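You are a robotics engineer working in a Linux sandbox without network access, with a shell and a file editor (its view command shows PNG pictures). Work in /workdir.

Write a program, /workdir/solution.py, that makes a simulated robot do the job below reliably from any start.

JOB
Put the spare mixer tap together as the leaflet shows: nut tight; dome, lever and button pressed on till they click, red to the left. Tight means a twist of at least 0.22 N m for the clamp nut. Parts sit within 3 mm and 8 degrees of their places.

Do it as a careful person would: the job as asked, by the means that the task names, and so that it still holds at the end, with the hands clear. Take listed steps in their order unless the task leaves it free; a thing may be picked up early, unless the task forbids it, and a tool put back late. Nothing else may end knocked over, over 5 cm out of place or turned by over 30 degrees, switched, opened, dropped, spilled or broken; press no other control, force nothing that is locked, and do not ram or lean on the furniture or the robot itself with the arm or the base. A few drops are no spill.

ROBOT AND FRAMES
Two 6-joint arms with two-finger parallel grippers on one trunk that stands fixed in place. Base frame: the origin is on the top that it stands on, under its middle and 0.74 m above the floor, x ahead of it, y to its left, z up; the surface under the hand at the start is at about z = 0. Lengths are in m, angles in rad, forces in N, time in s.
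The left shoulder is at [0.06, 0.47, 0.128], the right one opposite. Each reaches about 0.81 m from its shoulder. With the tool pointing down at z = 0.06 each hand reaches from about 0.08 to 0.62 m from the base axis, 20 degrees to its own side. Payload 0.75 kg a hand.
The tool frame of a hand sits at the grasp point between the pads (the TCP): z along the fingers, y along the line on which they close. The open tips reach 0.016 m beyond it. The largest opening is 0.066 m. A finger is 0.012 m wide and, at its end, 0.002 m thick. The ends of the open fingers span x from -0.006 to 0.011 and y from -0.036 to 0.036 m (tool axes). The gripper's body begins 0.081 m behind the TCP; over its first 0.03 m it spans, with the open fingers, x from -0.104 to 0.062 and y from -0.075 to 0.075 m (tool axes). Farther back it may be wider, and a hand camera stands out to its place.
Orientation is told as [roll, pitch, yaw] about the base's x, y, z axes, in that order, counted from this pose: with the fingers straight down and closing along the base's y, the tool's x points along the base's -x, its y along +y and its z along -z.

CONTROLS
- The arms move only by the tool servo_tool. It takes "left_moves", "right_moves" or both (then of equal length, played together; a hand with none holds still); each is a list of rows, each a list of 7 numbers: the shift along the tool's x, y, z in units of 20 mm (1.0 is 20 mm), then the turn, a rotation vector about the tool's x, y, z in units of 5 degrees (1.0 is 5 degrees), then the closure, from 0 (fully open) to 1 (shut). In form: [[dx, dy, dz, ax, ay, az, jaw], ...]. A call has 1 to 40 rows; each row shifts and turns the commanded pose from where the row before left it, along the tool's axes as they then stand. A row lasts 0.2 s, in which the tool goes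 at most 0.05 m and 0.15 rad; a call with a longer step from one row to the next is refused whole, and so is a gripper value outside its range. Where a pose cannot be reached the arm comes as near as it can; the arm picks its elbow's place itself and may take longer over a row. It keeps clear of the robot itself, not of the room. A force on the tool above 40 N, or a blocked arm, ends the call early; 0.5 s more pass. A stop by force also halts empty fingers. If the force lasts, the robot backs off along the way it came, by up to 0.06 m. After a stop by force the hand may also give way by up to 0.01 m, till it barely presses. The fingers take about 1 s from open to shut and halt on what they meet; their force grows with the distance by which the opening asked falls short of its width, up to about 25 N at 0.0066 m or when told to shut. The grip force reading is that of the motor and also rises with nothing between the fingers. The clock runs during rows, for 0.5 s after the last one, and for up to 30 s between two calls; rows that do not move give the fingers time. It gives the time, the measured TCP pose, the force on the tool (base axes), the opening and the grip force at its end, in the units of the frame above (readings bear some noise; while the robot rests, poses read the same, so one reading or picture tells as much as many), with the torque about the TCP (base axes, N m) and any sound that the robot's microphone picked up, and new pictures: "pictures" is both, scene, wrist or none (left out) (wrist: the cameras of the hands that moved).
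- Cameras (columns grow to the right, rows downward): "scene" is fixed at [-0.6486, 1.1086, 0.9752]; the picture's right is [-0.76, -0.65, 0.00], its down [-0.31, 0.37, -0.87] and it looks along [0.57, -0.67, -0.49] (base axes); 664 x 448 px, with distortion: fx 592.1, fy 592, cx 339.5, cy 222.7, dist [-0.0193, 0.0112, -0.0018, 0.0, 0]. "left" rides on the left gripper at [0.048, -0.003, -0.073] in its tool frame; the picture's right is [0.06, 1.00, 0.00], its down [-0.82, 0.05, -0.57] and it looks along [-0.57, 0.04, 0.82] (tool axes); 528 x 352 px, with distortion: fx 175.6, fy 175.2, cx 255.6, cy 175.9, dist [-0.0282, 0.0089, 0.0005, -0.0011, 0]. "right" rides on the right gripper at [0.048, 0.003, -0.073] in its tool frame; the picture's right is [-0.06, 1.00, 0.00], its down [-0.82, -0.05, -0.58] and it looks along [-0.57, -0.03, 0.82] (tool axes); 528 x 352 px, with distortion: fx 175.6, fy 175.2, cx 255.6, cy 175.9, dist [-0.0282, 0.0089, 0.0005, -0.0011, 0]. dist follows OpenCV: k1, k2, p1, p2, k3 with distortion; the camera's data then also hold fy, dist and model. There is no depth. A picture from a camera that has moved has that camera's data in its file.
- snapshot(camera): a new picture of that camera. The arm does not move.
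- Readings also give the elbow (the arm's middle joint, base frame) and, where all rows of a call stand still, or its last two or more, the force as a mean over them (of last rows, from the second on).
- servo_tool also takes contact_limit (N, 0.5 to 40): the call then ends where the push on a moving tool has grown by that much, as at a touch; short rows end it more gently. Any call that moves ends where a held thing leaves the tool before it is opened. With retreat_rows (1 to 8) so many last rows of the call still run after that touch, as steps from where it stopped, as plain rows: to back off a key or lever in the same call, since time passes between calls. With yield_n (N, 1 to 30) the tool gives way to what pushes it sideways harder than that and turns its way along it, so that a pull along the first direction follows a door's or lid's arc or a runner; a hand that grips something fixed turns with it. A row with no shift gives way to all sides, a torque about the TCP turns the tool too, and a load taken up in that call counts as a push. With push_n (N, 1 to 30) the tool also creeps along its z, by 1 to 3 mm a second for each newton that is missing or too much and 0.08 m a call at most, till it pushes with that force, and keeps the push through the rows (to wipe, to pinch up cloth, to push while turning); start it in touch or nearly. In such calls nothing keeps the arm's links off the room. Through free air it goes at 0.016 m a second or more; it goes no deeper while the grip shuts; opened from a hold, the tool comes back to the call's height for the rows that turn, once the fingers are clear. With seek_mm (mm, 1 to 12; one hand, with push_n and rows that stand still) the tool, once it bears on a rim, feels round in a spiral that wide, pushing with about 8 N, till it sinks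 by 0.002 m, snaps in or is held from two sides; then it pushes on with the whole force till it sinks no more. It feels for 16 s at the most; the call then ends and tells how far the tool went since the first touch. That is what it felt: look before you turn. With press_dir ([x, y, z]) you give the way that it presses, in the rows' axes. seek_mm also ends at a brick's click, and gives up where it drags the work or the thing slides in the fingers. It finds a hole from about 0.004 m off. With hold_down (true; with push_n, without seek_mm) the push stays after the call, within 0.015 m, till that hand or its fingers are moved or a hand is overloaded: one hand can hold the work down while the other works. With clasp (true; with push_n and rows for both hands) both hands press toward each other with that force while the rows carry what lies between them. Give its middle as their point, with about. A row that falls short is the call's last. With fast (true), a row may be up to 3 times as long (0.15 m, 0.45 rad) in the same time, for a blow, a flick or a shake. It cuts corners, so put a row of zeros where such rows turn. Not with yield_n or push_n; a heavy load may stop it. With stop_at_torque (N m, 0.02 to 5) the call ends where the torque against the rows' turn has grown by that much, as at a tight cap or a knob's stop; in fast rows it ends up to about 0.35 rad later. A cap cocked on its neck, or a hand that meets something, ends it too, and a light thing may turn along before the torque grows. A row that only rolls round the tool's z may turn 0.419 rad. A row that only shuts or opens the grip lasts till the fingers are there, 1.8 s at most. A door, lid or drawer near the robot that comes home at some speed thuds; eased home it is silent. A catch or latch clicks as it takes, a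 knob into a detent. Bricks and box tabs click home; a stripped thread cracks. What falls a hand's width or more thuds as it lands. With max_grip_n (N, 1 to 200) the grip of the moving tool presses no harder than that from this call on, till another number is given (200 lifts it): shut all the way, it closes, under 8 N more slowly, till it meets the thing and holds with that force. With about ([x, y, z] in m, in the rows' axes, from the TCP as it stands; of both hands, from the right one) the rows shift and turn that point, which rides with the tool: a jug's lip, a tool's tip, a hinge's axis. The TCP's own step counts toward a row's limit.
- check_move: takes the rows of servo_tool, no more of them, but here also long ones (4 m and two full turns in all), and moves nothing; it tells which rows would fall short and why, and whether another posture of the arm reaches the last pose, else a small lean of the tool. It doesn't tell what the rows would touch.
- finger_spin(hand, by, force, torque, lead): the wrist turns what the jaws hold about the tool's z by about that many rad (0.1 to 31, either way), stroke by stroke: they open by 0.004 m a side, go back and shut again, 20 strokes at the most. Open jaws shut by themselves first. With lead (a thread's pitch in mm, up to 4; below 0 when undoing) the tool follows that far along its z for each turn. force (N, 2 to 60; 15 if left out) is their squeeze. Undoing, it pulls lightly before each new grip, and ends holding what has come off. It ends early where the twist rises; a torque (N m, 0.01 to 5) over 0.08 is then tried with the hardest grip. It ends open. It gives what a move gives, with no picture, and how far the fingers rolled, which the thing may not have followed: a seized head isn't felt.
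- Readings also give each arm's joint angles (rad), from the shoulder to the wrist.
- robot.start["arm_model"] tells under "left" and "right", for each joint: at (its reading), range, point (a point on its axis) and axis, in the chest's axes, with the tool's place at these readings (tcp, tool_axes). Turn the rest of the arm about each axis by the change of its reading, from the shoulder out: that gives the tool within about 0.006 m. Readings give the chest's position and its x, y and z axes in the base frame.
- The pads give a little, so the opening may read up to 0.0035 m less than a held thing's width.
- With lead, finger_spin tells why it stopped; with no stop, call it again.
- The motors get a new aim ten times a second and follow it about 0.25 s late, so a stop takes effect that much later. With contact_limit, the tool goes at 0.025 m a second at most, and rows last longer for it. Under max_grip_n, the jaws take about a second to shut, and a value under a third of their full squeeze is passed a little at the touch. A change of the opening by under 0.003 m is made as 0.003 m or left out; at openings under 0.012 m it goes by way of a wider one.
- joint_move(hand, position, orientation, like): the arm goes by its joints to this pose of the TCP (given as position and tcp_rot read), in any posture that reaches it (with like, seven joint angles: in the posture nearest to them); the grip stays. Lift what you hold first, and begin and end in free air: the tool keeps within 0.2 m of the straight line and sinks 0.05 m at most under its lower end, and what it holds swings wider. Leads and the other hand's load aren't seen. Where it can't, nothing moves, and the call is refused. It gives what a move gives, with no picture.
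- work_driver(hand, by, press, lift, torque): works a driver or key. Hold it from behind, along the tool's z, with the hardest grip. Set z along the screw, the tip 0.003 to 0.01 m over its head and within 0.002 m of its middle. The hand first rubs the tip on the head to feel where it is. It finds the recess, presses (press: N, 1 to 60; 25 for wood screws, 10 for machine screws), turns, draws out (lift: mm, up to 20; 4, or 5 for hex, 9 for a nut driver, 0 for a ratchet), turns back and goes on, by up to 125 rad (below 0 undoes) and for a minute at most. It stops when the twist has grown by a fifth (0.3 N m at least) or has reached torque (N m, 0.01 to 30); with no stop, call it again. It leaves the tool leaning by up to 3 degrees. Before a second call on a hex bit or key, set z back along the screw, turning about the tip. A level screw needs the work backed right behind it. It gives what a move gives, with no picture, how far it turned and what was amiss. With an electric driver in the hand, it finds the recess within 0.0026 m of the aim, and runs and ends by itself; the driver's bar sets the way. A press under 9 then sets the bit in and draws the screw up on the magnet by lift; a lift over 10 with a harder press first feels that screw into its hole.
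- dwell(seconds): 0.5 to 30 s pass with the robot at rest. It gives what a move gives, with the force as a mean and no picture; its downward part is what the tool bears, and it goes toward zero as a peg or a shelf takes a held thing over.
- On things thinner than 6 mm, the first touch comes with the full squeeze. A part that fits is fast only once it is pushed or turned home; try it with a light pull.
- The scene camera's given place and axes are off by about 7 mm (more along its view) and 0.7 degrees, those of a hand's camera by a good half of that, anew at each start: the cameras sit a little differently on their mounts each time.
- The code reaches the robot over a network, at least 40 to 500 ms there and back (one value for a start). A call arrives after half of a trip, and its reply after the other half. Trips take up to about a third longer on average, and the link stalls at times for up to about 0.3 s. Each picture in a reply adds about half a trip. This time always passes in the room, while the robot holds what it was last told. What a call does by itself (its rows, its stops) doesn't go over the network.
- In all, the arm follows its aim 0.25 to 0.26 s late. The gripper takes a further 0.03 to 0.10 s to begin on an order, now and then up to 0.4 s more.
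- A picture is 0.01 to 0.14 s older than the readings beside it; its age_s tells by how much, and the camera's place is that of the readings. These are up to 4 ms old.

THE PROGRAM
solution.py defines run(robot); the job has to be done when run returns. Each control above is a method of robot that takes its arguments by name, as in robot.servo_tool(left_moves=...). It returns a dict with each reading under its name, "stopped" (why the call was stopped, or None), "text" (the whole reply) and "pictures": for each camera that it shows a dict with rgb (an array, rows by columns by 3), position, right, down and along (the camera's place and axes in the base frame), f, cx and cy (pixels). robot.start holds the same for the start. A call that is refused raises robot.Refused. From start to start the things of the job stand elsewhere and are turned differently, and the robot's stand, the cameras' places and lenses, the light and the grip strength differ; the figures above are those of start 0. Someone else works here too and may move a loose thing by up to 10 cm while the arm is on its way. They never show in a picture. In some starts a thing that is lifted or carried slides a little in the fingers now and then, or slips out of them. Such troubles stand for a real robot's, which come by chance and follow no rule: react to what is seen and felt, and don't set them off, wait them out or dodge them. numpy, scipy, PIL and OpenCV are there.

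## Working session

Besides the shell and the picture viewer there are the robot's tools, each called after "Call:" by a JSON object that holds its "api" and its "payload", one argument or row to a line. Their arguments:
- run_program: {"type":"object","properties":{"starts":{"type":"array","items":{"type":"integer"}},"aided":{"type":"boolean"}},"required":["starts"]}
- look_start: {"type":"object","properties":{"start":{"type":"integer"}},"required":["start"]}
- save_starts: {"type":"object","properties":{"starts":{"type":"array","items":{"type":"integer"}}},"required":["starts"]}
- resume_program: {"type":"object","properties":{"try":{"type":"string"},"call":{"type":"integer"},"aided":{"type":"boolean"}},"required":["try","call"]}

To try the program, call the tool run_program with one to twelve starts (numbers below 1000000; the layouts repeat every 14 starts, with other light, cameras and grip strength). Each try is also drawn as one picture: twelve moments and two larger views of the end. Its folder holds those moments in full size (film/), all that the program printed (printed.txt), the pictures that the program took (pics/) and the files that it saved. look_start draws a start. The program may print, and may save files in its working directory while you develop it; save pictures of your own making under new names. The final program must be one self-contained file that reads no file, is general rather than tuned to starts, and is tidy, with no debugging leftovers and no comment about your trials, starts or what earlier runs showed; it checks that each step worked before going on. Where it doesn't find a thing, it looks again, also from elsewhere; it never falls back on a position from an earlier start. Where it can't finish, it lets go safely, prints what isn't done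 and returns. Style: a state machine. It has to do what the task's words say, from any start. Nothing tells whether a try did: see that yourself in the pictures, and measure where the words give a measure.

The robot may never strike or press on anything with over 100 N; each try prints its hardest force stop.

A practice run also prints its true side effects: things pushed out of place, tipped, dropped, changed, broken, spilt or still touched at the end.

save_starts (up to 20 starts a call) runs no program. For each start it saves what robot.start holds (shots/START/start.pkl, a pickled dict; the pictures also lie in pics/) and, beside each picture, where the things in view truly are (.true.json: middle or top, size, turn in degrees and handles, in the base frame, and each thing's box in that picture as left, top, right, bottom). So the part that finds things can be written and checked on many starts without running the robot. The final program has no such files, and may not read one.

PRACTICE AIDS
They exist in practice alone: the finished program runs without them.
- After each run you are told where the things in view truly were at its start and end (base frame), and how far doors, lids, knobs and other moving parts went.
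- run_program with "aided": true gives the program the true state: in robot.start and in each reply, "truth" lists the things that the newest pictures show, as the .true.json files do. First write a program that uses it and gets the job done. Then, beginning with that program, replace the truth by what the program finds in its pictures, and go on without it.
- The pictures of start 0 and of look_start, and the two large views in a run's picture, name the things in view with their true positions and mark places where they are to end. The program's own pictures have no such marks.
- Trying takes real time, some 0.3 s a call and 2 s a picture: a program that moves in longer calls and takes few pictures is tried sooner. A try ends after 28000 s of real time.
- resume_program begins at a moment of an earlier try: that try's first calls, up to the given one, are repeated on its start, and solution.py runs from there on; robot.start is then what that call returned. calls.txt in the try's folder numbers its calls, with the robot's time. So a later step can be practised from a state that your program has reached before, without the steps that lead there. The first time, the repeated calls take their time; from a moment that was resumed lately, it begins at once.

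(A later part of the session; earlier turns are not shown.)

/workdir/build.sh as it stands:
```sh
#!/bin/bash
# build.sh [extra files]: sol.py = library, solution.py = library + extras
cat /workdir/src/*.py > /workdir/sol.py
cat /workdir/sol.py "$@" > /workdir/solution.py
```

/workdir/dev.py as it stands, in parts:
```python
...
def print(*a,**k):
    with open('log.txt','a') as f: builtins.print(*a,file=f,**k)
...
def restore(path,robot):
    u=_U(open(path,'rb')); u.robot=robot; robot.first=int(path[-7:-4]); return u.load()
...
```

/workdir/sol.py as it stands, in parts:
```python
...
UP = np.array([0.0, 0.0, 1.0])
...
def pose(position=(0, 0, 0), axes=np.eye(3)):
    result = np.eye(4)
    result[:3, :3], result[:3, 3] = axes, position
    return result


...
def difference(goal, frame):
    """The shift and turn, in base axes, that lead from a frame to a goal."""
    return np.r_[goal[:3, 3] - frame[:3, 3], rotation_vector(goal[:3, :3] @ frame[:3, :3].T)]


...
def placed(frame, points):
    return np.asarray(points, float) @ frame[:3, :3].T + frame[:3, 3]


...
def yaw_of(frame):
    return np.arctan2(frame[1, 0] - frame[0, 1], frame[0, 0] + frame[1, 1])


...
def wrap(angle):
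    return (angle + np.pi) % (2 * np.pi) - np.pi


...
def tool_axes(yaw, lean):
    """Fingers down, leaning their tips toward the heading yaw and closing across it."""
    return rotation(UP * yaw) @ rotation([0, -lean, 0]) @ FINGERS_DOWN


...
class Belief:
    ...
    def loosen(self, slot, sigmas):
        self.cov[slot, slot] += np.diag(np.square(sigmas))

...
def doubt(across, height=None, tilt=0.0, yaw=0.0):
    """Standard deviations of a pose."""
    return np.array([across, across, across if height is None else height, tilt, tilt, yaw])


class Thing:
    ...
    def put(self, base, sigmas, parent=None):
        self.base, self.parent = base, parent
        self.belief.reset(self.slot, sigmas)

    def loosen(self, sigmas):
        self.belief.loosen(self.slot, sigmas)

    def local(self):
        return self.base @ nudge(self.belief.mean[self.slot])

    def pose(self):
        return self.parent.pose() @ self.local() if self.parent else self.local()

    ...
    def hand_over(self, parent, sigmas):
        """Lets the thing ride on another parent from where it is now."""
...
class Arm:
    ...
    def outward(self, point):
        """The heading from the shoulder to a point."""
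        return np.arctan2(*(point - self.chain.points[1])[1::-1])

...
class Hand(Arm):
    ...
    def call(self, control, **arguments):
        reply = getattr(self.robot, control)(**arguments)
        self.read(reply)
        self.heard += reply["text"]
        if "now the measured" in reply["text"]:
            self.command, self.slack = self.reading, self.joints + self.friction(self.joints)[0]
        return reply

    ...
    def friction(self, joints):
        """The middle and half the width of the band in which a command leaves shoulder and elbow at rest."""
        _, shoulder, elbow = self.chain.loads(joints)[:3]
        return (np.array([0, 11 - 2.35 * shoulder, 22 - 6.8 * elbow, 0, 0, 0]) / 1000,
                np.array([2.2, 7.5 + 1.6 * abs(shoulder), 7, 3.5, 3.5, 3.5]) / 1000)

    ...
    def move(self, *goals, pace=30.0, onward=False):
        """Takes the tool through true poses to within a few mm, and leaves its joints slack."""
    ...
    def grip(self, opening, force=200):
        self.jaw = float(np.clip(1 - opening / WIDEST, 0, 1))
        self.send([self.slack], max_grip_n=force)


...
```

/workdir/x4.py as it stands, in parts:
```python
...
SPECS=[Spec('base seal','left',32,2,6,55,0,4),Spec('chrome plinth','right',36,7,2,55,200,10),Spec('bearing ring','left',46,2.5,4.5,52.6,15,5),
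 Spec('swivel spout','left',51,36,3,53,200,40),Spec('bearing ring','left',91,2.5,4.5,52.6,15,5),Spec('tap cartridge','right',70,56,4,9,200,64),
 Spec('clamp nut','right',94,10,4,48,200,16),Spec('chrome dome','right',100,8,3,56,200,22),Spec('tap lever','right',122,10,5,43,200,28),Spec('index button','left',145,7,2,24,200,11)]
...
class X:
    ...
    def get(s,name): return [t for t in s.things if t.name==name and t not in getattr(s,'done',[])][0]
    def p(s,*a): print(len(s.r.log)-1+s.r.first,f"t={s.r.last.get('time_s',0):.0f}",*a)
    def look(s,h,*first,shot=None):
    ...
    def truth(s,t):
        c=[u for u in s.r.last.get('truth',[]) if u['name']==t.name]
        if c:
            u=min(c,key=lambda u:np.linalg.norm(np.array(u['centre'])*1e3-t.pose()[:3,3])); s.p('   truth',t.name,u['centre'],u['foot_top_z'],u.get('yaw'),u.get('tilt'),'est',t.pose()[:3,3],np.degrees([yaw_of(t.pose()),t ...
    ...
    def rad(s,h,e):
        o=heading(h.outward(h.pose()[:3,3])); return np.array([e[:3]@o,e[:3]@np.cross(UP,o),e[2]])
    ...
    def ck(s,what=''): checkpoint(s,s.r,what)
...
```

View /workdir/v/a.png

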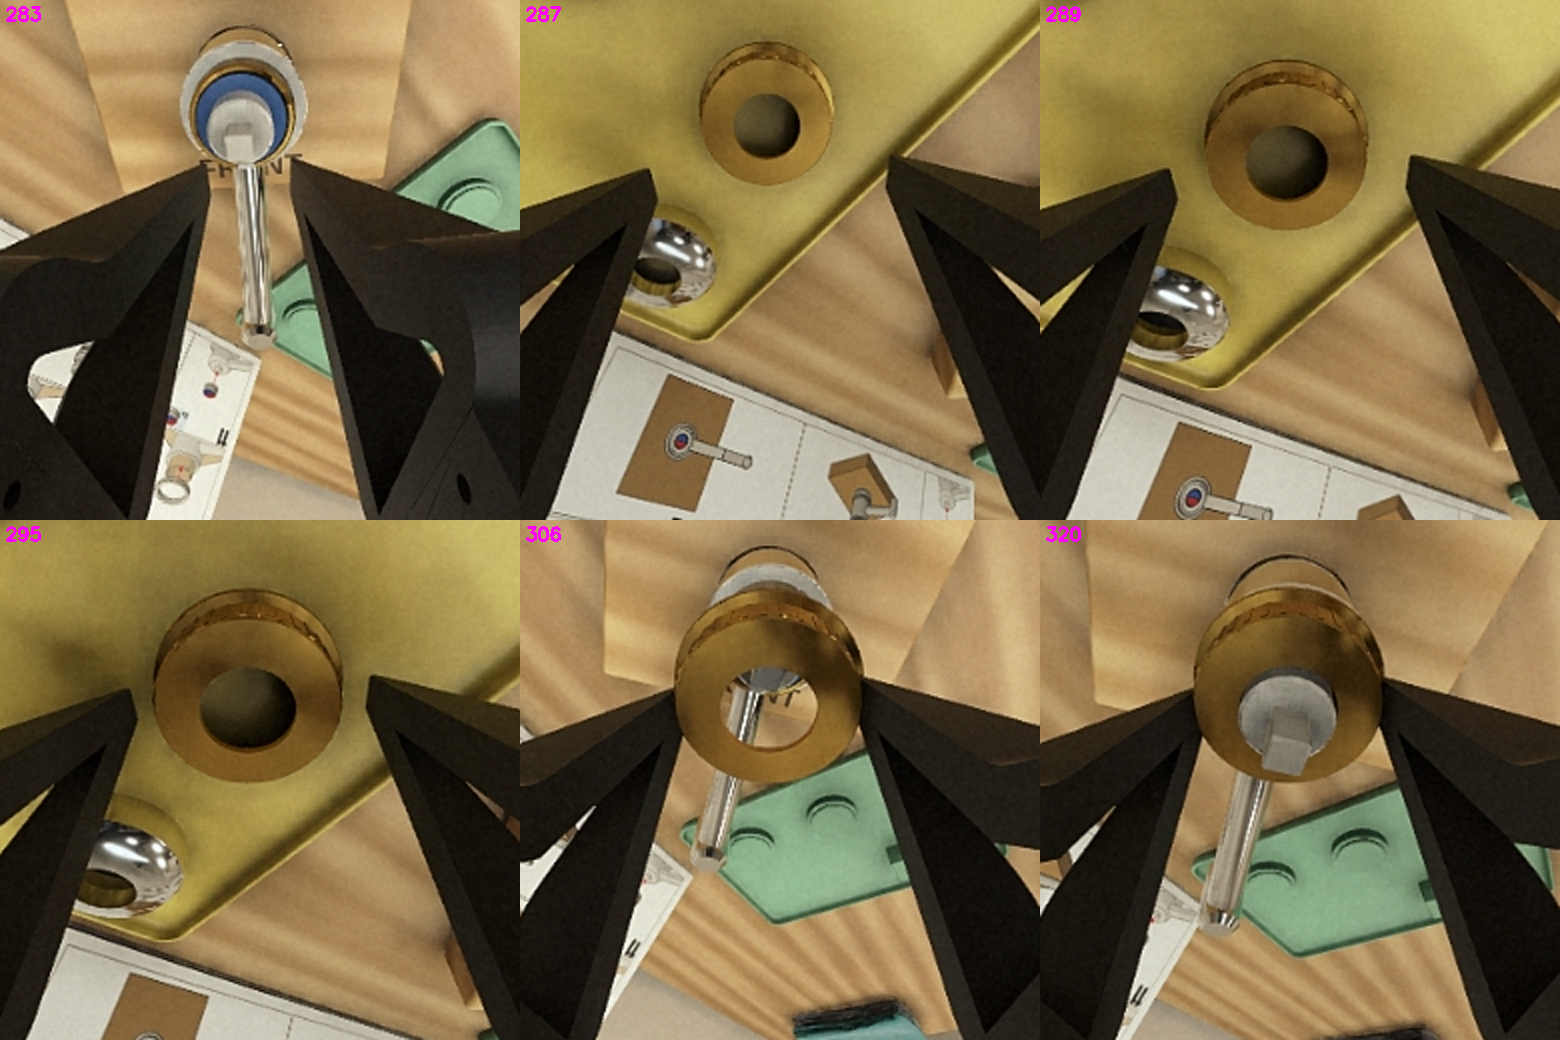

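```bash
cd /workdir && cat > y.py <<'E'
def run2(robot):
    s=restore('/workdir/runs/050_start1/ck_320.pkl',robot); h=s.H['right']; sp=SPECS[6]; t=s.get(sp.name)
    t.hand_over(s.body,doubt(.3,.3,.01,.02)); h.grip(60); s.done.append(t); t.put(pose(UP*102),doubt(.3,1,.01,0),s.body)
    out=h.outward(s.body.pose()[:3,3]); R=tool_axes(out,0)
    at=lambda z:pose(placed(s.body.pose(),UP*z)-R@[0,0,16.5],R)
    h.move(at(125),pace=5); s.look(h,t,s.body); s.truth(t)
    for i in range(3):
        h.move(at(107),pace=3,onward=True); s.p(s.rad(h,difference(at(107),h.pose())),difference(at(107),h.pose())[3:]*57.3)
    s.ck('at nut')
    for k in range(5):
        r=h.call('finger_spin',hand='right',by=6.,torque=.35,lead=1.5); s.p(r['text']); h.command=h.reading; h.slack=h.joints+h.friction(h.joints)[0]; h.jaw=1-h.opening/66
        s.p(s.rad(h,difference(at(107),h.pose())),np.degrees(h.joints))
        s.body.loosen(doubt(1,0,0,.05)); t.loosen(doubt(0,1)); s.look(h,t,s.body); s.truth(t); s.truth(s.body); s.ck()
        if 'tight' in r['text']: break
E
./build.sh dev.py x4.py y.py
```

```text
(no output)
```

Call:
{"api": "resume_program", "payload": {
  "try": "050_start1",
  "call": 320,
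  "aided": true
}}

```text
start 1: the program ran to its end; ended at 619 s after 16 calls; force stops 1, the hardest at 40 N; side effects: none; picture: runs/051_start1/film.png
truly, at the start (base frame, m): tap body middle [0.29, -0.002, 0.054], turned 135.0 degrees; base seal middle [0.249, 0.197, 0.014], turned -91.0 degrees; chrome plinth middle [0.252, -0.218, 0.009], turned -89.0 degrees; bearing ring middle [0.337, 0.196, 0.015], turned -91.0 degrees; swivel spout middle [0.371, 0.283, 0.033], turned -91.0 degrees; bearing ring middle [0.425, 0.194, 0.015], turned -91.0 degrees; tap cartridge middle [0.428, -0.303, 0.036], turned -89.0 degrees; clamp nut middle [0.34, -0.216, 0.012], turned -89.0 degrees; chrome dome middle [0.428, -0.214, 0.015], turned -89.0 degrees; tap lever middle [0.294, -0.305, 0.018], turned -89.0 degrees; index button middle [0.26, 0.381, 0.006], turned 152.0 degrees; yellow tray middle [0.341, -0.26, 0.006], turned -89.0 degrees; green tray middle [0.337, 0.24, 0.013], turned -91.0 degrees; tap leaflet middle [0.604, -0.001, 0.133], turned -90.0 degrees; yellow tea towel middle [0.288, -0.587, 0.028], its own corners [[0.285, -0.63, 0.001], [0.256, -0.708, 0.001], [0.338, -0.592, 0.001], [0.334, -0.452, 0.001]], 19% lying open
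truly, at the end (base frame, m): tap body middle [0.29, -0.002, 0.054], turned 135.0 degrees; base seal middle [0.29, -0.002, 0.034], turned -95.0 degrees; chrome plinth middle [0.291, -0.003, 0.041], turned -79.0 degrees; bearing ring middle [0.29, -0.003, 0.049], turned -112.0 degrees; swivel spout middle [0.335, 0.042, 0.079], turned 135.0 degrees; bearing ring middle [0.29, -0.002, 0.094], turned -121.0 degrees; tap cartridge middle [0.291, -0.002, 0.106], turned 134.0 degrees; clamp nut middle [0.29, -0.002, 0.109], turned 143.0 degrees; chrome dome middle [0.428, -0.214, 0.015], turned -89.0 degrees; tap lever middle [0.294, -0.305, 0.018], turned -89.0 degrees; index button middle [0.26, 0.381, 0.006], turned 152.0 degrees; green tray middle [0.337, 0.24, 0.013], turned -91.0 degrees; tap leaflet middle [0.604, -0.001, 0.133], turned -90.0 degrees; yellow tray middle [0.341, -0.26, 0.006], turned -89.0 degrees
```

```bash
cd /workdir && cut -c1-420 runs/051_start1/log.txt | grep -v "^left_\|^chest\|>>\|elbow"
```

```text
323 t=554 look r {'tray': 0.95, 'body': 0.93, 'nut': 0.79} cam moved [-0.05 -0.19  0.03 -0.01 -0.    0.04]
323 t=554    truth clamp nut [0.29, -0.002, 0.11] [0.102, 0.117] -67.0 0 est [289.77  -2.25 102.01] [134.88   0.09]
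324 t=557 [-0.09 -0.06 -2.99] [-0.15 -0.07 -0.08]
325 t=559 [0.57 0.41 0.38] [ 0.03  0.04 -0.1 ]
326 t=560 [-0.25 -0.24 -1.21] [-0.16  0.2   0.19]
CHECKPOINT 326 at nut
327 t=601 time_s: 601.3
right_position: [0.2903, -0.0064, 0.17]
right_tcp_rot: [-0.028, 0.002, -1.955]
right_force: [-6.3, -12.0, -7.5]
right_ft_torque: [0.21, -0.23, 0.02]
right_grip_width: 0.0659
right_gripper_force: 0.1
right_joint angles: [1.1, 0.602, 0.0, 0.874, 0.028, 1.663, 3.056]
stops so far: 1, the hardest at 40 N
stopped: the force on the tool changed by as much as was asked; the commanded pose is now the measured one
fingers rolled: 2.635
strokes: 3
327 t=601 [  0.55  -0.19 -46.28] [ 62.97  34.48  50.17   1.62  95.33 175.09]
328 t=602 look r {'tray': 1.0, 'body': 0.99, 'nut': 0.73} cam moved [ 0.25 -0.2   0.69  0.4   0.03  0.1 ]
328 t=602    truth clamp nut [0.29, -0.002, 0.109] [0.101, 0.117] 143.0 0 est [289.82  -2.1  101.09] [135.04   0.1 ]
328 t=602    truth tap body [0.29, -0.002, 0.054] [0.0, 0.108] 135.0 0 est [289.79  -2.39   0.18] [135.04   0.15]
CHECKPOINT 328 
329 t=608 time_s: 607.7
right_position: [0.2912, -0.0053, 0.1735]
right_tcp_rot: [-0.028, 0.01, -1.96]
right_force: [1.4, 3.0, -1.1]
right_mean force: [0.82, 2.82, -0.86]
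right_ft_torque: [-0.13, 0.1, 0.04]
right_grip_width: 0.0
right_gripper_force: 17.4
right_joint angles: [1.098, 0.6, 0.0, 0.866, 0.03, 1.667, 3.06]
stops so far: 1, the hardest at 40 N
fingers rolled: 0.0
strokes: 0
stopped: the jaws are shut, and hold nothing
329 t=608 [ -1.21   0.13 -50.15] [ 62.92  34.51  49.45   1.66  95.56 175.34]
330 t=608 look r {'tray': 0.97, 'body': 0.92, 'nut': 0.83} cam moved [-0.01  0.28  0.29  0.   -0.06  0.06]
330 t=608    truth clamp nut [0.29, -0.002, 0.109] [0.101, 0.117] 143.0 0 est [289.91  -2.03 100.39] [135.3    0.16]
330 t=608    truth tap body [0.29, -0.002, 0.054] [0.0, 0.108] 135.0 0 est [289.91  -2.38   0.18] [135.3    0.15]
CHECKPOINT 330 
331 t=611 time_s: 610.9
right_position: [0.2919, -0.0054, 0.176]
right_tcp_rot: [-0.024, 0.014, -1.96]
right_force: [0.8, 1.4, -3.9]
right_mean force: [-0.12, 0.24, -3.52]
right_ft_torque: [0.03, 0.04, 0.03]
right_grip_width: 0.0
right_gripper_force: 17.2
right_joint angles: [1.098, 0.6, 0.0, 0.859, 0.026, 1.67, 3.06]
stops so far: 1, the hardest at 40 N
fingers rolled: 0.0
strokes: 0
stopped: the jaws are shut, and hold nothing
331 t=611 [ -1.65   0.65 -52.93] [ 62.93  34.4   49.15   1.45  95.71 175.33]
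332 t=612 look r {'tray': 1.0, 'body': 0.97, 'nut': 0.9} cam moved [ 0.08 -0.    0.08  0.02  0.   -0.03]
332 t=612    truth clamp nut [0.29, -0.002, 0.109] [0.101, 0.117] 143.0 0 est [290.33  -1.93 100.26] [135.32   0.24]
332 t=612    truth tap body [0.29, -0.002, 0.054] [0.0, 0.108] 135.0 0 est [290.35  -2.29   0.19] [135.33   0.15]
CHECKPOINT 332 
333 t=614 time_s: 614.2
right_position: [0.2921, -0.0049, 0.1773]
right_tcp_rot: [-0.025, 0.021, -1.96]
right_force: [6.1, 13.6, 2.8]
right_mean force: [7.44, 15.04, 2.33]
right_ft_torque: [-0.26, 0.19, 0.03]
right_grip_width: 0.0
right_gripper_force: 17.9
right_joint angles: [1.098, 0.597, 0.0, 0.859, 0.026, 1.667, 3.06]
stops so far: 1, the hardest at 40 N
fingers rolled: 0.0
strokes: 0
stopped: the jaws are shut, and hold nothing
333 t=614 [ -1.97   0.29 -54.28] [ 62.9   34.19  49.27   1.54  95.41 175.31]
334 t=615 look r {'tray': 1.0, 'body': 0.87, 'nut': 0.9} cam moved [ 0.04  0.04 -0.04  0.02 -0.   -0.01]
334 t=615    truth clamp nut [0.29, -0.002, 0.109] [0.101, 0.117] 143.0 0 est [290.27  -1.78 100.41] [135.38   0.33]
334 t=615    truth tap body [0.29, -0.002, 0.054] [0.0, 0.108] 135.0 0 est [290.3   -2.15   0.19] [135.38   0.15]
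CHECKPOINT 334 
335 t=618 time_s: 617.7
right_position: [0.2923, -0.0049, 0.1831]
right_tcp_rot: [-0.025, 0.031, -1.96]
right_force: [5.2, 10.0, 0.2]
right_mean force: [5.47, 11.27, 0.19]
right_ft_torque: [-0.03, 0.08, 0.0]
right_grip_width: 0.0
right_gripper_force: 17.8
right_joint angles: [1.098, 0.59, 0.0, 0.852, 0.026, 1.67, 3.06]
stops so far: 1, the hardest at 40 N
fingers rolled: 0.0
strokes: 0
stopped: the jaws are shut, and hold nothing
335 t=618 [ -2.03   0.52 -60.01] [ 62.86  33.83  48.79   1.59  95.68 175.28]
336 t=619 look r {'tray': 1.0, 'body': 0.88, 'nut': 0.83} cam moved [-0.   -0.01  0.01 -0.01 -0.02 -0.01]
336 t=619    truth clamp nut [0.29, -0.002, 0.109] [0.101, 0.117] 143.0 0 est [290.2   -1.45 100.51] [135.36   0.43]
336 t=619    truth tap body [0.29, -0.002, 0.054] [0.0, 0.108] 135.0 0 est [290.24  -1.83   0.19] [135.36   0.15]
CHECKPOINT 336 
```

```bash
cd /workdir && cat > y.py <<'E'
def run2(robot):
    s=restore('/workdir/runs/051_start1/ck_326.pkl',robot); h=s.H['right']; sp=SPECS[6]; t=s.done[-1]
    out=h.outward(s.body.pose()[:3,3]); print(np.degrees(h.chain.limits))
    at=lambda z,a:pose(placed(s.body.pose(),UP*z)-tool_axes(out+a,0)@[0,0,16.5],tool_axes(out+a,0))
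    z=106.5
    for k in range(7):
        h.move(at(z,1.3),onward=True); s.body.loosen(doubt(.5,0,0,.02)); t.loosen(doubt(0,1)); s.look(h,t,s.body); s.truth(t); s.truth(s.body)
        z=t.local()[2,3]+5.5
        for i in range(2): h.move(at(z,1.3),onward=True,pace=3)
        h.grip(0,200); s.p('grip',h.opening,s.rad(h,difference(at(z,1.3),h.pose())))
        for a in np.arange(.9,-1.31,-.44):
            h.move(at(z-.2*(1.3-a),a),onward=True); r=robot.last; e=difference(at(z,a),h.pose())
            s.p('a %.2f'%a,'lag %.1f'%np.degrees(e[5]),s.rad(h,e),r['right_ft_torque'],'op %.1f'%h.opening)
            if abs(r['right_ft_torque'][2])>.25: break
        else:
            h.grip(60); continue
        s.look(h,t,s.body); s.truth(t); s.truth(s.body); s.ck('tight?'); break
E
./build.sh dev.py x4.py y.py
```

```text
(no output)
```

Call:
{"api": "resume_program", "payload": {
  "try": "051_start1",
  "call": 326,
  "aided": true
}}

```text
start 1: the program ran to its end; ended at 742 s after 84 calls; force stops 0; side effects: none; picture: runs/052_start1/film.png
truly, at the start (base frame, m): tap body middle [0.29, -0.002, 0.054], turned 135.0 degrees; base seal middle [0.249, 0.197, 0.014], turned -91.0 degrees; chrome plinth middle [0.252, -0.218, 0.009], turned -89.0 degrees; bearing ring middle [0.337, 0.196, 0.015], turned -91.0 degrees; swivel spout middle [0.371, 0.283, 0.033], turned -91.0 degrees; bearing ring middle [0.425, 0.194, 0.015], turned -91.0 degrees; tap cartridge middle [0.428, -0.303, 0.036], turned -89.0 degrees; clamp nut middle [0.34, -0.216, 0.012], turned -89.0 degrees; chrome dome middle [0.428, -0.214, 0.015], turned -89.0 degrees; tap lever middle [0.294, -0.305, 0.018], turned -89.0 degrees; index button middle [0.26, 0.381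, 0.006], turned 152.0 degrees; yellow tray middle [0.341, -0.26, 0.006], turned -89.0 degrees; green tray middle [0.337, 0.24, 0.013], turned -91.0 degrees; tap leaflet middle [0.604, -0.001, 0.133], turned -90.0 degrees; yellow tea towel middle [0.288, -0.587, 0.028], its own corners [[0.285, -0.63, 0.001], [0.256, -0.708, 0.001], [0.338, -0.592, 0.001], [0.334, -0.452, 0.001]], 19% lying open
truly, at the end (base frame, m): tap body middle [0.288, -0.005, 0.054], turned 133.0 degrees; base seal middle [0.287, -0.005, 0.034], turned -97.0 degrees; chrome plinth middle [0.288, -0.006, 0.041], turned -80.0 degrees; bearing ring middle [0.287, -0.006, 0.049], turned -114.0 degrees; swivel spout middle [0.334, 0.038, 0.079], turned 133.0 degrees; bearing ring middle [0.288, -0.005, 0.094], turned -122.0 degrees; tap cartridge middle [0.289, -0.005, 0.106], turned 133.0 degrees; clamp nut middle [0.288, -0.005, 0.106], turned -36.0 degrees; chrome dome middle [0.428, -0.214, 0.015], turned -89.0 degrees; tap lever middle [0.294, -0.305, 0.018], turned -89.0 degrees; index button middle [0.26, 0.381, 0.006], turned 152.0 degrees; green tray middle [0.337, 0.24, 0.013], turned -91.0 degrees; yellow tray middle [0.341, -0.26, 0.006], turned -89.0 degrees; tap leaflet middle [0.604, -0.001, 0.133], turned -90.0 degrees
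```

```bash
cd /workdir && cut -c1-220 runs/052_start1/log.txt
```

```text
[[-168.12  168.12]
 [ -97.12   63.12]
 [  24.06  171.12]
 [-168.12  168.12]
 [ -98.12  119.12]
 [-168.12  168.12]]
328 t=565 look r {'tray': 0.94, 'body': 0.79, 'nut': 0.87} cam moved [-0.55 -0.21 -0.11  0.22 -0.37  0.21]
328 t=565    truth clamp nut [0.29, -0.002, 0.11] [0.102, 0.117] -67.0 0 est [290.14  -1.88 102.12] [135.06   0.27]
328 t=565    truth tap body [0.29, -0.002, 0.054] [0.0, 0.108] 135.0 0 est [290.05  -2.04   0.17] [135.06   0.14]
331 t=570 grip 47.5 [ 0.24 -0.22  0.86]
332 t=572 a 0.90 lag -0.2 [-0.45 -0.09 -2.43] [-0.28, 0.25, 0.06] op 47.5
333 t=574 a 0.46 lag -0.2 [-0.33 -0.26 -1.48] [0.36, -0.13, 0.0] op 47.5
334 t=576 a 0.02 lag -0.1 [-0.15 -0.11  0.89] [-0.3, 0.22, 0.1] op 47.5
335 t=578 a -0.42 lag 0.2 [-0.13  0.13  0.94] [0.52, -0.19, 0.04] op 47.5
336 t=581 a -0.86 lag 0.1 [0.03 0.34 1.  ] [-0.67, -0.02, 0.07] op 47.5
337 t=583 a -1.30 lag -0.1 [0.31 0.85 1.38] [-0.37, 0.06, 0.11] op 47.5
340 t=591 look r {'tray': 0.92, 'body': 0.89, 'nut': 0.82} cam moved [-0.47 -0.33 -0.69  0.19 -0.26  0.03]
340 t=591    truth clamp nut [0.29, -0.003, 0.109] [0.102, 0.117] 144.0 0 est [290.07  -2.41 102.27] [135.23   0.35]
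340 t=591    truth tap body [0.29, -0.003, 0.054] [0.0, 0.108] 135.0 0 est [289.92  -2.54   0.18] [135.23   0.14]
343 t=596 grip 47.9 [-0.07 -0.51  2.12]
344 t=598 a 0.90 lag -0.1 [-0.3  -0.39  2.08] [0.33, -0.39, -0.01] op 47.9
345 t=600 a 0.46 lag -0.1 [-0.35 -0.17  2.05] [-0.37, 0.27, 0.1] op 47.9
346 t=602 a 0.02 lag -0.1 [1.15 0.18 1.67] [0.1, -0.16, 0.11] op 47.5
347 t=605 a -0.42 lag 0.2 [1.13 0.2  1.7 ] [0.21, 0.08, 0.0] op 47.5
348 t=607 a -0.86 lag 0.1 [0.99 0.26 1.62] [-0.43, 0.18, 0.03] op 47.5
349 t=609 a -1.30 lag -0.1 [1.04 0.18 1.7 ] [-0.11, 0.09, 0.03] op 47.5
352 t=617 look r {'tray': 0.96, 'body': 0.92, 'nut': 0.83} cam moved [-0.2  -0.03 -0.56  0.2  -0.24  0.01]
352 t=617    truth clamp nut [0.29, -0.004, 0.109] [0.101, 0.116] -7.0 0 est [289.68  -3.46 101.63] [134.81   0.39]
352 t=617    truth tap body [0.29, -0.004, 0.054] [0.0, 0.108] 135.0 0 est [289.53  -3.56   0.18] [134.81   0.14]
355 t=622 grip 47.9 [-0.26 -0.19 -2.76]
356 t=624 a 0.90 lag 0.1 [-0.19 -0.11 -2.79] [0.42, -0.07, 0.1] op 47.9
357 t=626 a 0.46 lag -0.1 [-0.01 -0.02 -2.69] [-0.43, -0.02, 0.03] op 47.9
358 t=628 a 0.02 lag 0.1 [ 0.09 -0.12 -2.47] [-0.1, 0.01, 0.06] op 47.9
359 t=630 a -0.42 lag -0.1 [ 0.2 -0.  -2.4] [-0.54, 0.17, 0.06] op 47.9
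360 t=632 a -0.86 lag 0.0 [ 0.04  0.1  -1.95] [-0.43, 0.28, 0.09] op 47.9
361 t=634 a -1.30 lag -0.1 [ 0.01  0.17 -1.59] [-0.64, 0.26, 0.09] op 47.9
364 t=644 look r {'tray': 0.97, 'body': 0.77, 'nut': 0.67} cam moved [ 0.35 -0.02 -0.43  0.05 -0.1   0.24]
364 t=644    truth clamp nut [0.29, -0.004, 0.108] [0.1, 0.116] -156.0 0 est [289.66  -3.64 100.95] [135.     0.35]
364 t=644    truth tap body [0.29, -0.004, 0.054] [0.0, 0.108] 135.0 0 est [289.53  -3.73   0.18] [134.99   0.14]
367 t=649 grip 47.5 [0.61 1.86 3.18]
368 t=651 a 0.90 lag -0.1 [1.07 1.54 3.11] [0.43, -0.32, 0.06] op 47.5
369 t=653 a 0.46 lag 0.3 [1.47 0.97 3.22] [-0.38, 0.26, 0.05] op 47.5
370 t=655 a 0.02 lag 0.1 [0.9  0.27 2.87] [0.27, 0.09, 0.03] op 47.5
371 t=657 a -0.42 lag -0.3 [-0.1  -0.28  2.44] [-0.64, 0.15, 0.1] op 47.5
372 t=659 a -0.86 lag 0.2 [-0.85 -2.01  2.74] [-0.3, 0.2, 0.06] op 47.5
373 t=661 a -1.30 lag -0.3 [-0.34 -1.98  2.7 ] [-0.13, 0.19, 0.09] op 47.5
376 t=670 look r {'tray': 0.95, 'body': 0.84, 'nut': 0.74} cam moved [-0.01 -0.38 -0.52  0.19 -0.13  0.04]
376 t=670    truth clamp nut [0.288, -0.005, 0.107] [0.1, 0.115] 53.0 0 est [288.93  -4.31 100.46] [134.25   0.36]
376 t=670    truth tap body [0.288, -0.005, 0.054] [0.0, 0.108] 134.0 0 est [288.78  -4.38   0.19] [134.25   0.14]
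379 t=675 grip 47.5 [ 0.1  -0.97 -4.6 ]
380 t=677 a 0.90 lag -0.3 [-0.01 -0.9  -4.49] [-0.61, 0.29, 0.1] op 47.5
381 t=679 a 0.46 lag -0.0 [-0.29 -0.79 -3.86] [0.14, -0.19, 0.04] op 47.5
382 t=681 a 0.02 lag 0.2 [-0.48 -0.49 -3.64] [0.4, 0.0, 0.08] op 47.5
383 t=683 a -0.42 lag -0.1 [-0.68 -0.17 -3.59] [0.26, -0.21, 0.09] op 47.2
384 t=685 a -0.86 lag -0.1 [-0.56  0.68 -1.23] [0.39, -0.29, 0.03] op 47.2
385 t=687 a -1.30 lag 0.0 [ 0.14  1.05 -0.76] [-0.45, 0.23, 0.08] op 47.2
388 t=696 look r {'tray': 0.97, 'body': 0.9, 'nut': 0.83} cam moved [ 0.49  0.01 -0.13  0.06 -0.12  0.29]
388 t=696    truth clamp nut [0.288, -0.005, 0.107] [0.099, 0.115] -100.0 0 est [288.72  -4.19  99.14] [134.3    0.47]
388 t=696    truth tap body [0.288, -0.005, 0.054] [0.0, 0.108] 134.0 0 est [288.59  -4.26   0.19] [134.3    0.14]
391 t=702 grip 47.9 [-0.39 -0.33 -0.57]
392 t=704 a 0.90 lag -0.3 [-0.1  -0.46 -0.41] [-0.22, -0.03, 0.09] op 47.9
393 t=706 a 0.46 lag 0.1 [-0.23 -0.37 -0.34] [-0.13, -0.37, 0.12] op 47.9
394 t=709 a 0.02 lag -0.2 [-0.25 -0.17 -0.16] [-0.54, -0.25, 0.1] op 47.9
395 t=711 a -0.42 lag -0.0 [-0.3   0.07  0.03] [0.15, -0.48, 0.04] op 47.9
396 t=713 a -0.86 lag 0.4 [-0.2   0.2   0.14] [0.62, -0.12, 0.07] op 47.9
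397 t=715 a -1.30 lag 0.1 [0.02 0.31 0.21] [-0.55, 0.35, 0.08] op 47.9
400 t=724 look r {'tray': 0.94, 'body': 0.89, 'nut': 0.78} cam moved [ 0.34  0.09 -0.39  0.02 -0.04  0.12]
400 t=724    truth clamp nut [0.288, -0.005, 0.106] [0.098, 0.114] 111.0 0 est [288.44  -4.44  99.04] [134.23   0.52]
400 t=724    truth tap body [0.288, -0.005, 0.054] [0.0, 0.108] 134.0 0 est [288.31  -4.51   0.19] [134.23   0.14]
403 t=728 grip 47.5 [0.06 0.21 1.98]
404 t=730 a 0.90 lag -0.3 [0.96 0.24 2.02] [-0.31, -0.11, 0.09] op 47.5
405 t=732 a 0.46 lag -0.1 [1.01 0.04 2.04] [-0.19, -0.07, 0.07] op 47.5
406 t=734 a 0.02 lag 0.2 [ 0.87 -0.12  1.88] [0.32, -0.15, 0.07] op 47.5
407 t=737 a -0.42 lag 0.1 [ 0.52 -0.14  1.54] [0.11, 0.12, -0.02] op 47.5
408 t=739 a -0.86 lag -0.0 [ 0.24 -0.1   1.42] [-0.6, 0.03, 0.02] op 47.5
409 t=741 a -1.30 lag 0.1 [ 0.12 -0.17  1.49] [0.23, -0.01, 0.04] op 47.5
```

```bash
cd /workdir && cat > y.py <<'E'
def run2(robot):
    s=restore('/workdir/runs/051_start1/ck_326.pkl',robot); h=s.H['right']; sp=SPECS[6]; t=s.done[-1]
    out=h.outward(s.body.pose()[:3,3])
    at=lambda z,a:pose(placed(s.body.pose(),UP*z)-tool_axes(out+a,0)@[0,0,16.5],tool_axes(out+a,0))
    z=102; A=2.4
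    for k in range(7):
        h.move(*[at(z+6,a) for a in np.linspace(-A if k else 0,A,4)[1:]],onward=False); s.body.loosen(doubt(.5,0,0,.02)); t.loosen(doubt(0,1)); s.look(h,t,s.body); s.truth(t); s.truth(s.body)
        z=t.local()[2,3]
        for i in range(2): h.move(at(z+5.5,A),onward=True,pace=3)
        h.grip(0,200); s.p('grip',h.opening,s.rad(h,difference(at(z+5.5,A),h.pose()))); s.ck()
        for a in (np.linspace(A,-A,13)[1:] if k>2 else [-A]):
            if k>2: h.move(at(z+5.5-.24*(A-a),a),onward=True)
            else: h.move(*[at(z+5.5-.24*(A-a),a) for a in np.linspace(A,-A,9)[1:]],onward=True)
            r=robot.last; e=difference(at(z+5.5,a),h.pose())
            s.p('a %.2f'%a,'lag %.1f'%np.degrees(e[5]),s.rad(h,e),r['right_ft_torque'],'op %.1f'%h.opening)
            if k>2: s.body.loosen(doubt(.5,0,0,.1)); s.look(h,s.body); s.truth(t); s.truth(s.body)
            if abs(r['right_ft_torque'][2])>.4 or abs(wrap(yaw_of(s.body.pose())-np.radians(135)))>.25: break
        else:
            h.grip(60); continue
        s.ck('tight?'); break
E
./build.sh dev.py x4.py y.py
```

```text
(no output)
```

Call:
{"api": "resume_program", "payload": {
  "try": "051_start1",
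  "call": 326,
  "aided": true
}}

```text
start 1: the program ran to its end; ended at 878 s after 150 calls; force stops 0; side effects: mixer nut is still touched; picture: runs/053_start1/film.png
truly, at the start (base frame, m): tap body middle [0.29, -0.002, 0.054], turned 135.0 degrees; base seal middle [0.249, 0.197, 0.014], turned -91.0 degrees; chrome plinth middle [0.252, -0.218, 0.009], turned -89.0 degrees; bearing ring middle [0.337, 0.196, 0.015], turned -91.0 degrees; swivel spout middle [0.371, 0.283, 0.033], turned -91.0 degrees; bearing ring middle [0.425, 0.194, 0.015], turned -91.0 degrees; tap cartridge middle [0.428, -0.303, 0.036], turned -89.0 degrees; clamp nut middle [0.34, -0.216, 0.012], turned -89.0 degrees; chrome dome middle [0.428, -0.214, 0.015], turned -89.0 degrees; tap lever middle [0.294, -0.305, 0.018], turned -89.0 degrees; index button middle [0.26, 0.381, 0.006], turned 152.0 degrees; yellow tray middle [0.341, -0.26, 0.006], turned -89.0 degrees; green tray middle [0.337, 0.24, 0.013], turned -91.0 degrees; tap leaflet middle [0.604, -0.001, 0.133], turned -90.0 degrees; yellow tea towel middle [0.288, -0.587, 0.028], its own corners [[0.285, -0.63, 0.001], [0.256, -0.708, 0.001], [0.338, -0.592, 0.001], [0.334, -0.452, 0.001]], 19% lying open
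truly, at the end (base frame, m): tap body middle [0.231, -0.025, 0.054], turned 117.0 degrees; base seal middle [0.231, -0.024, 0.034], turned -114.0 degrees; chrome plinth middle [0.231, -0.025, 0.041], turned -97.0 degrees; bearing ring middle [0.231, -0.025, 0.049], turned -131.0 degrees; swivel spout middle [0.288, 0.003, 0.079], turned 117.0 degrees; bearing ring middle [0.231, -0.025, 0.095], turned -140.0 degrees; tap cartridge middle [0.232, -0.024, 0.106], turned 116.0 degrees; clamp nut middle [0.231, -0.025, 0.105], turned -118.0 degrees; chrome dome middle [0.428, -0.214, 0.015], turned -89.0 degrees; tap lever middle [0.294, -0.305, 0.018], turned -89.0 degrees; index button middle [0.26, 0.381, 0.006], turned 152.0 degrees; green tray middle [0.337, 0.24, 0.013], turned -91.0 degrees; yellow tray middle [0.341, -0.26, 0.006], turned -89.0 degrees; tap leaflet middle [0.604, -0.001, 0.133], turned -90.0 degrees
```

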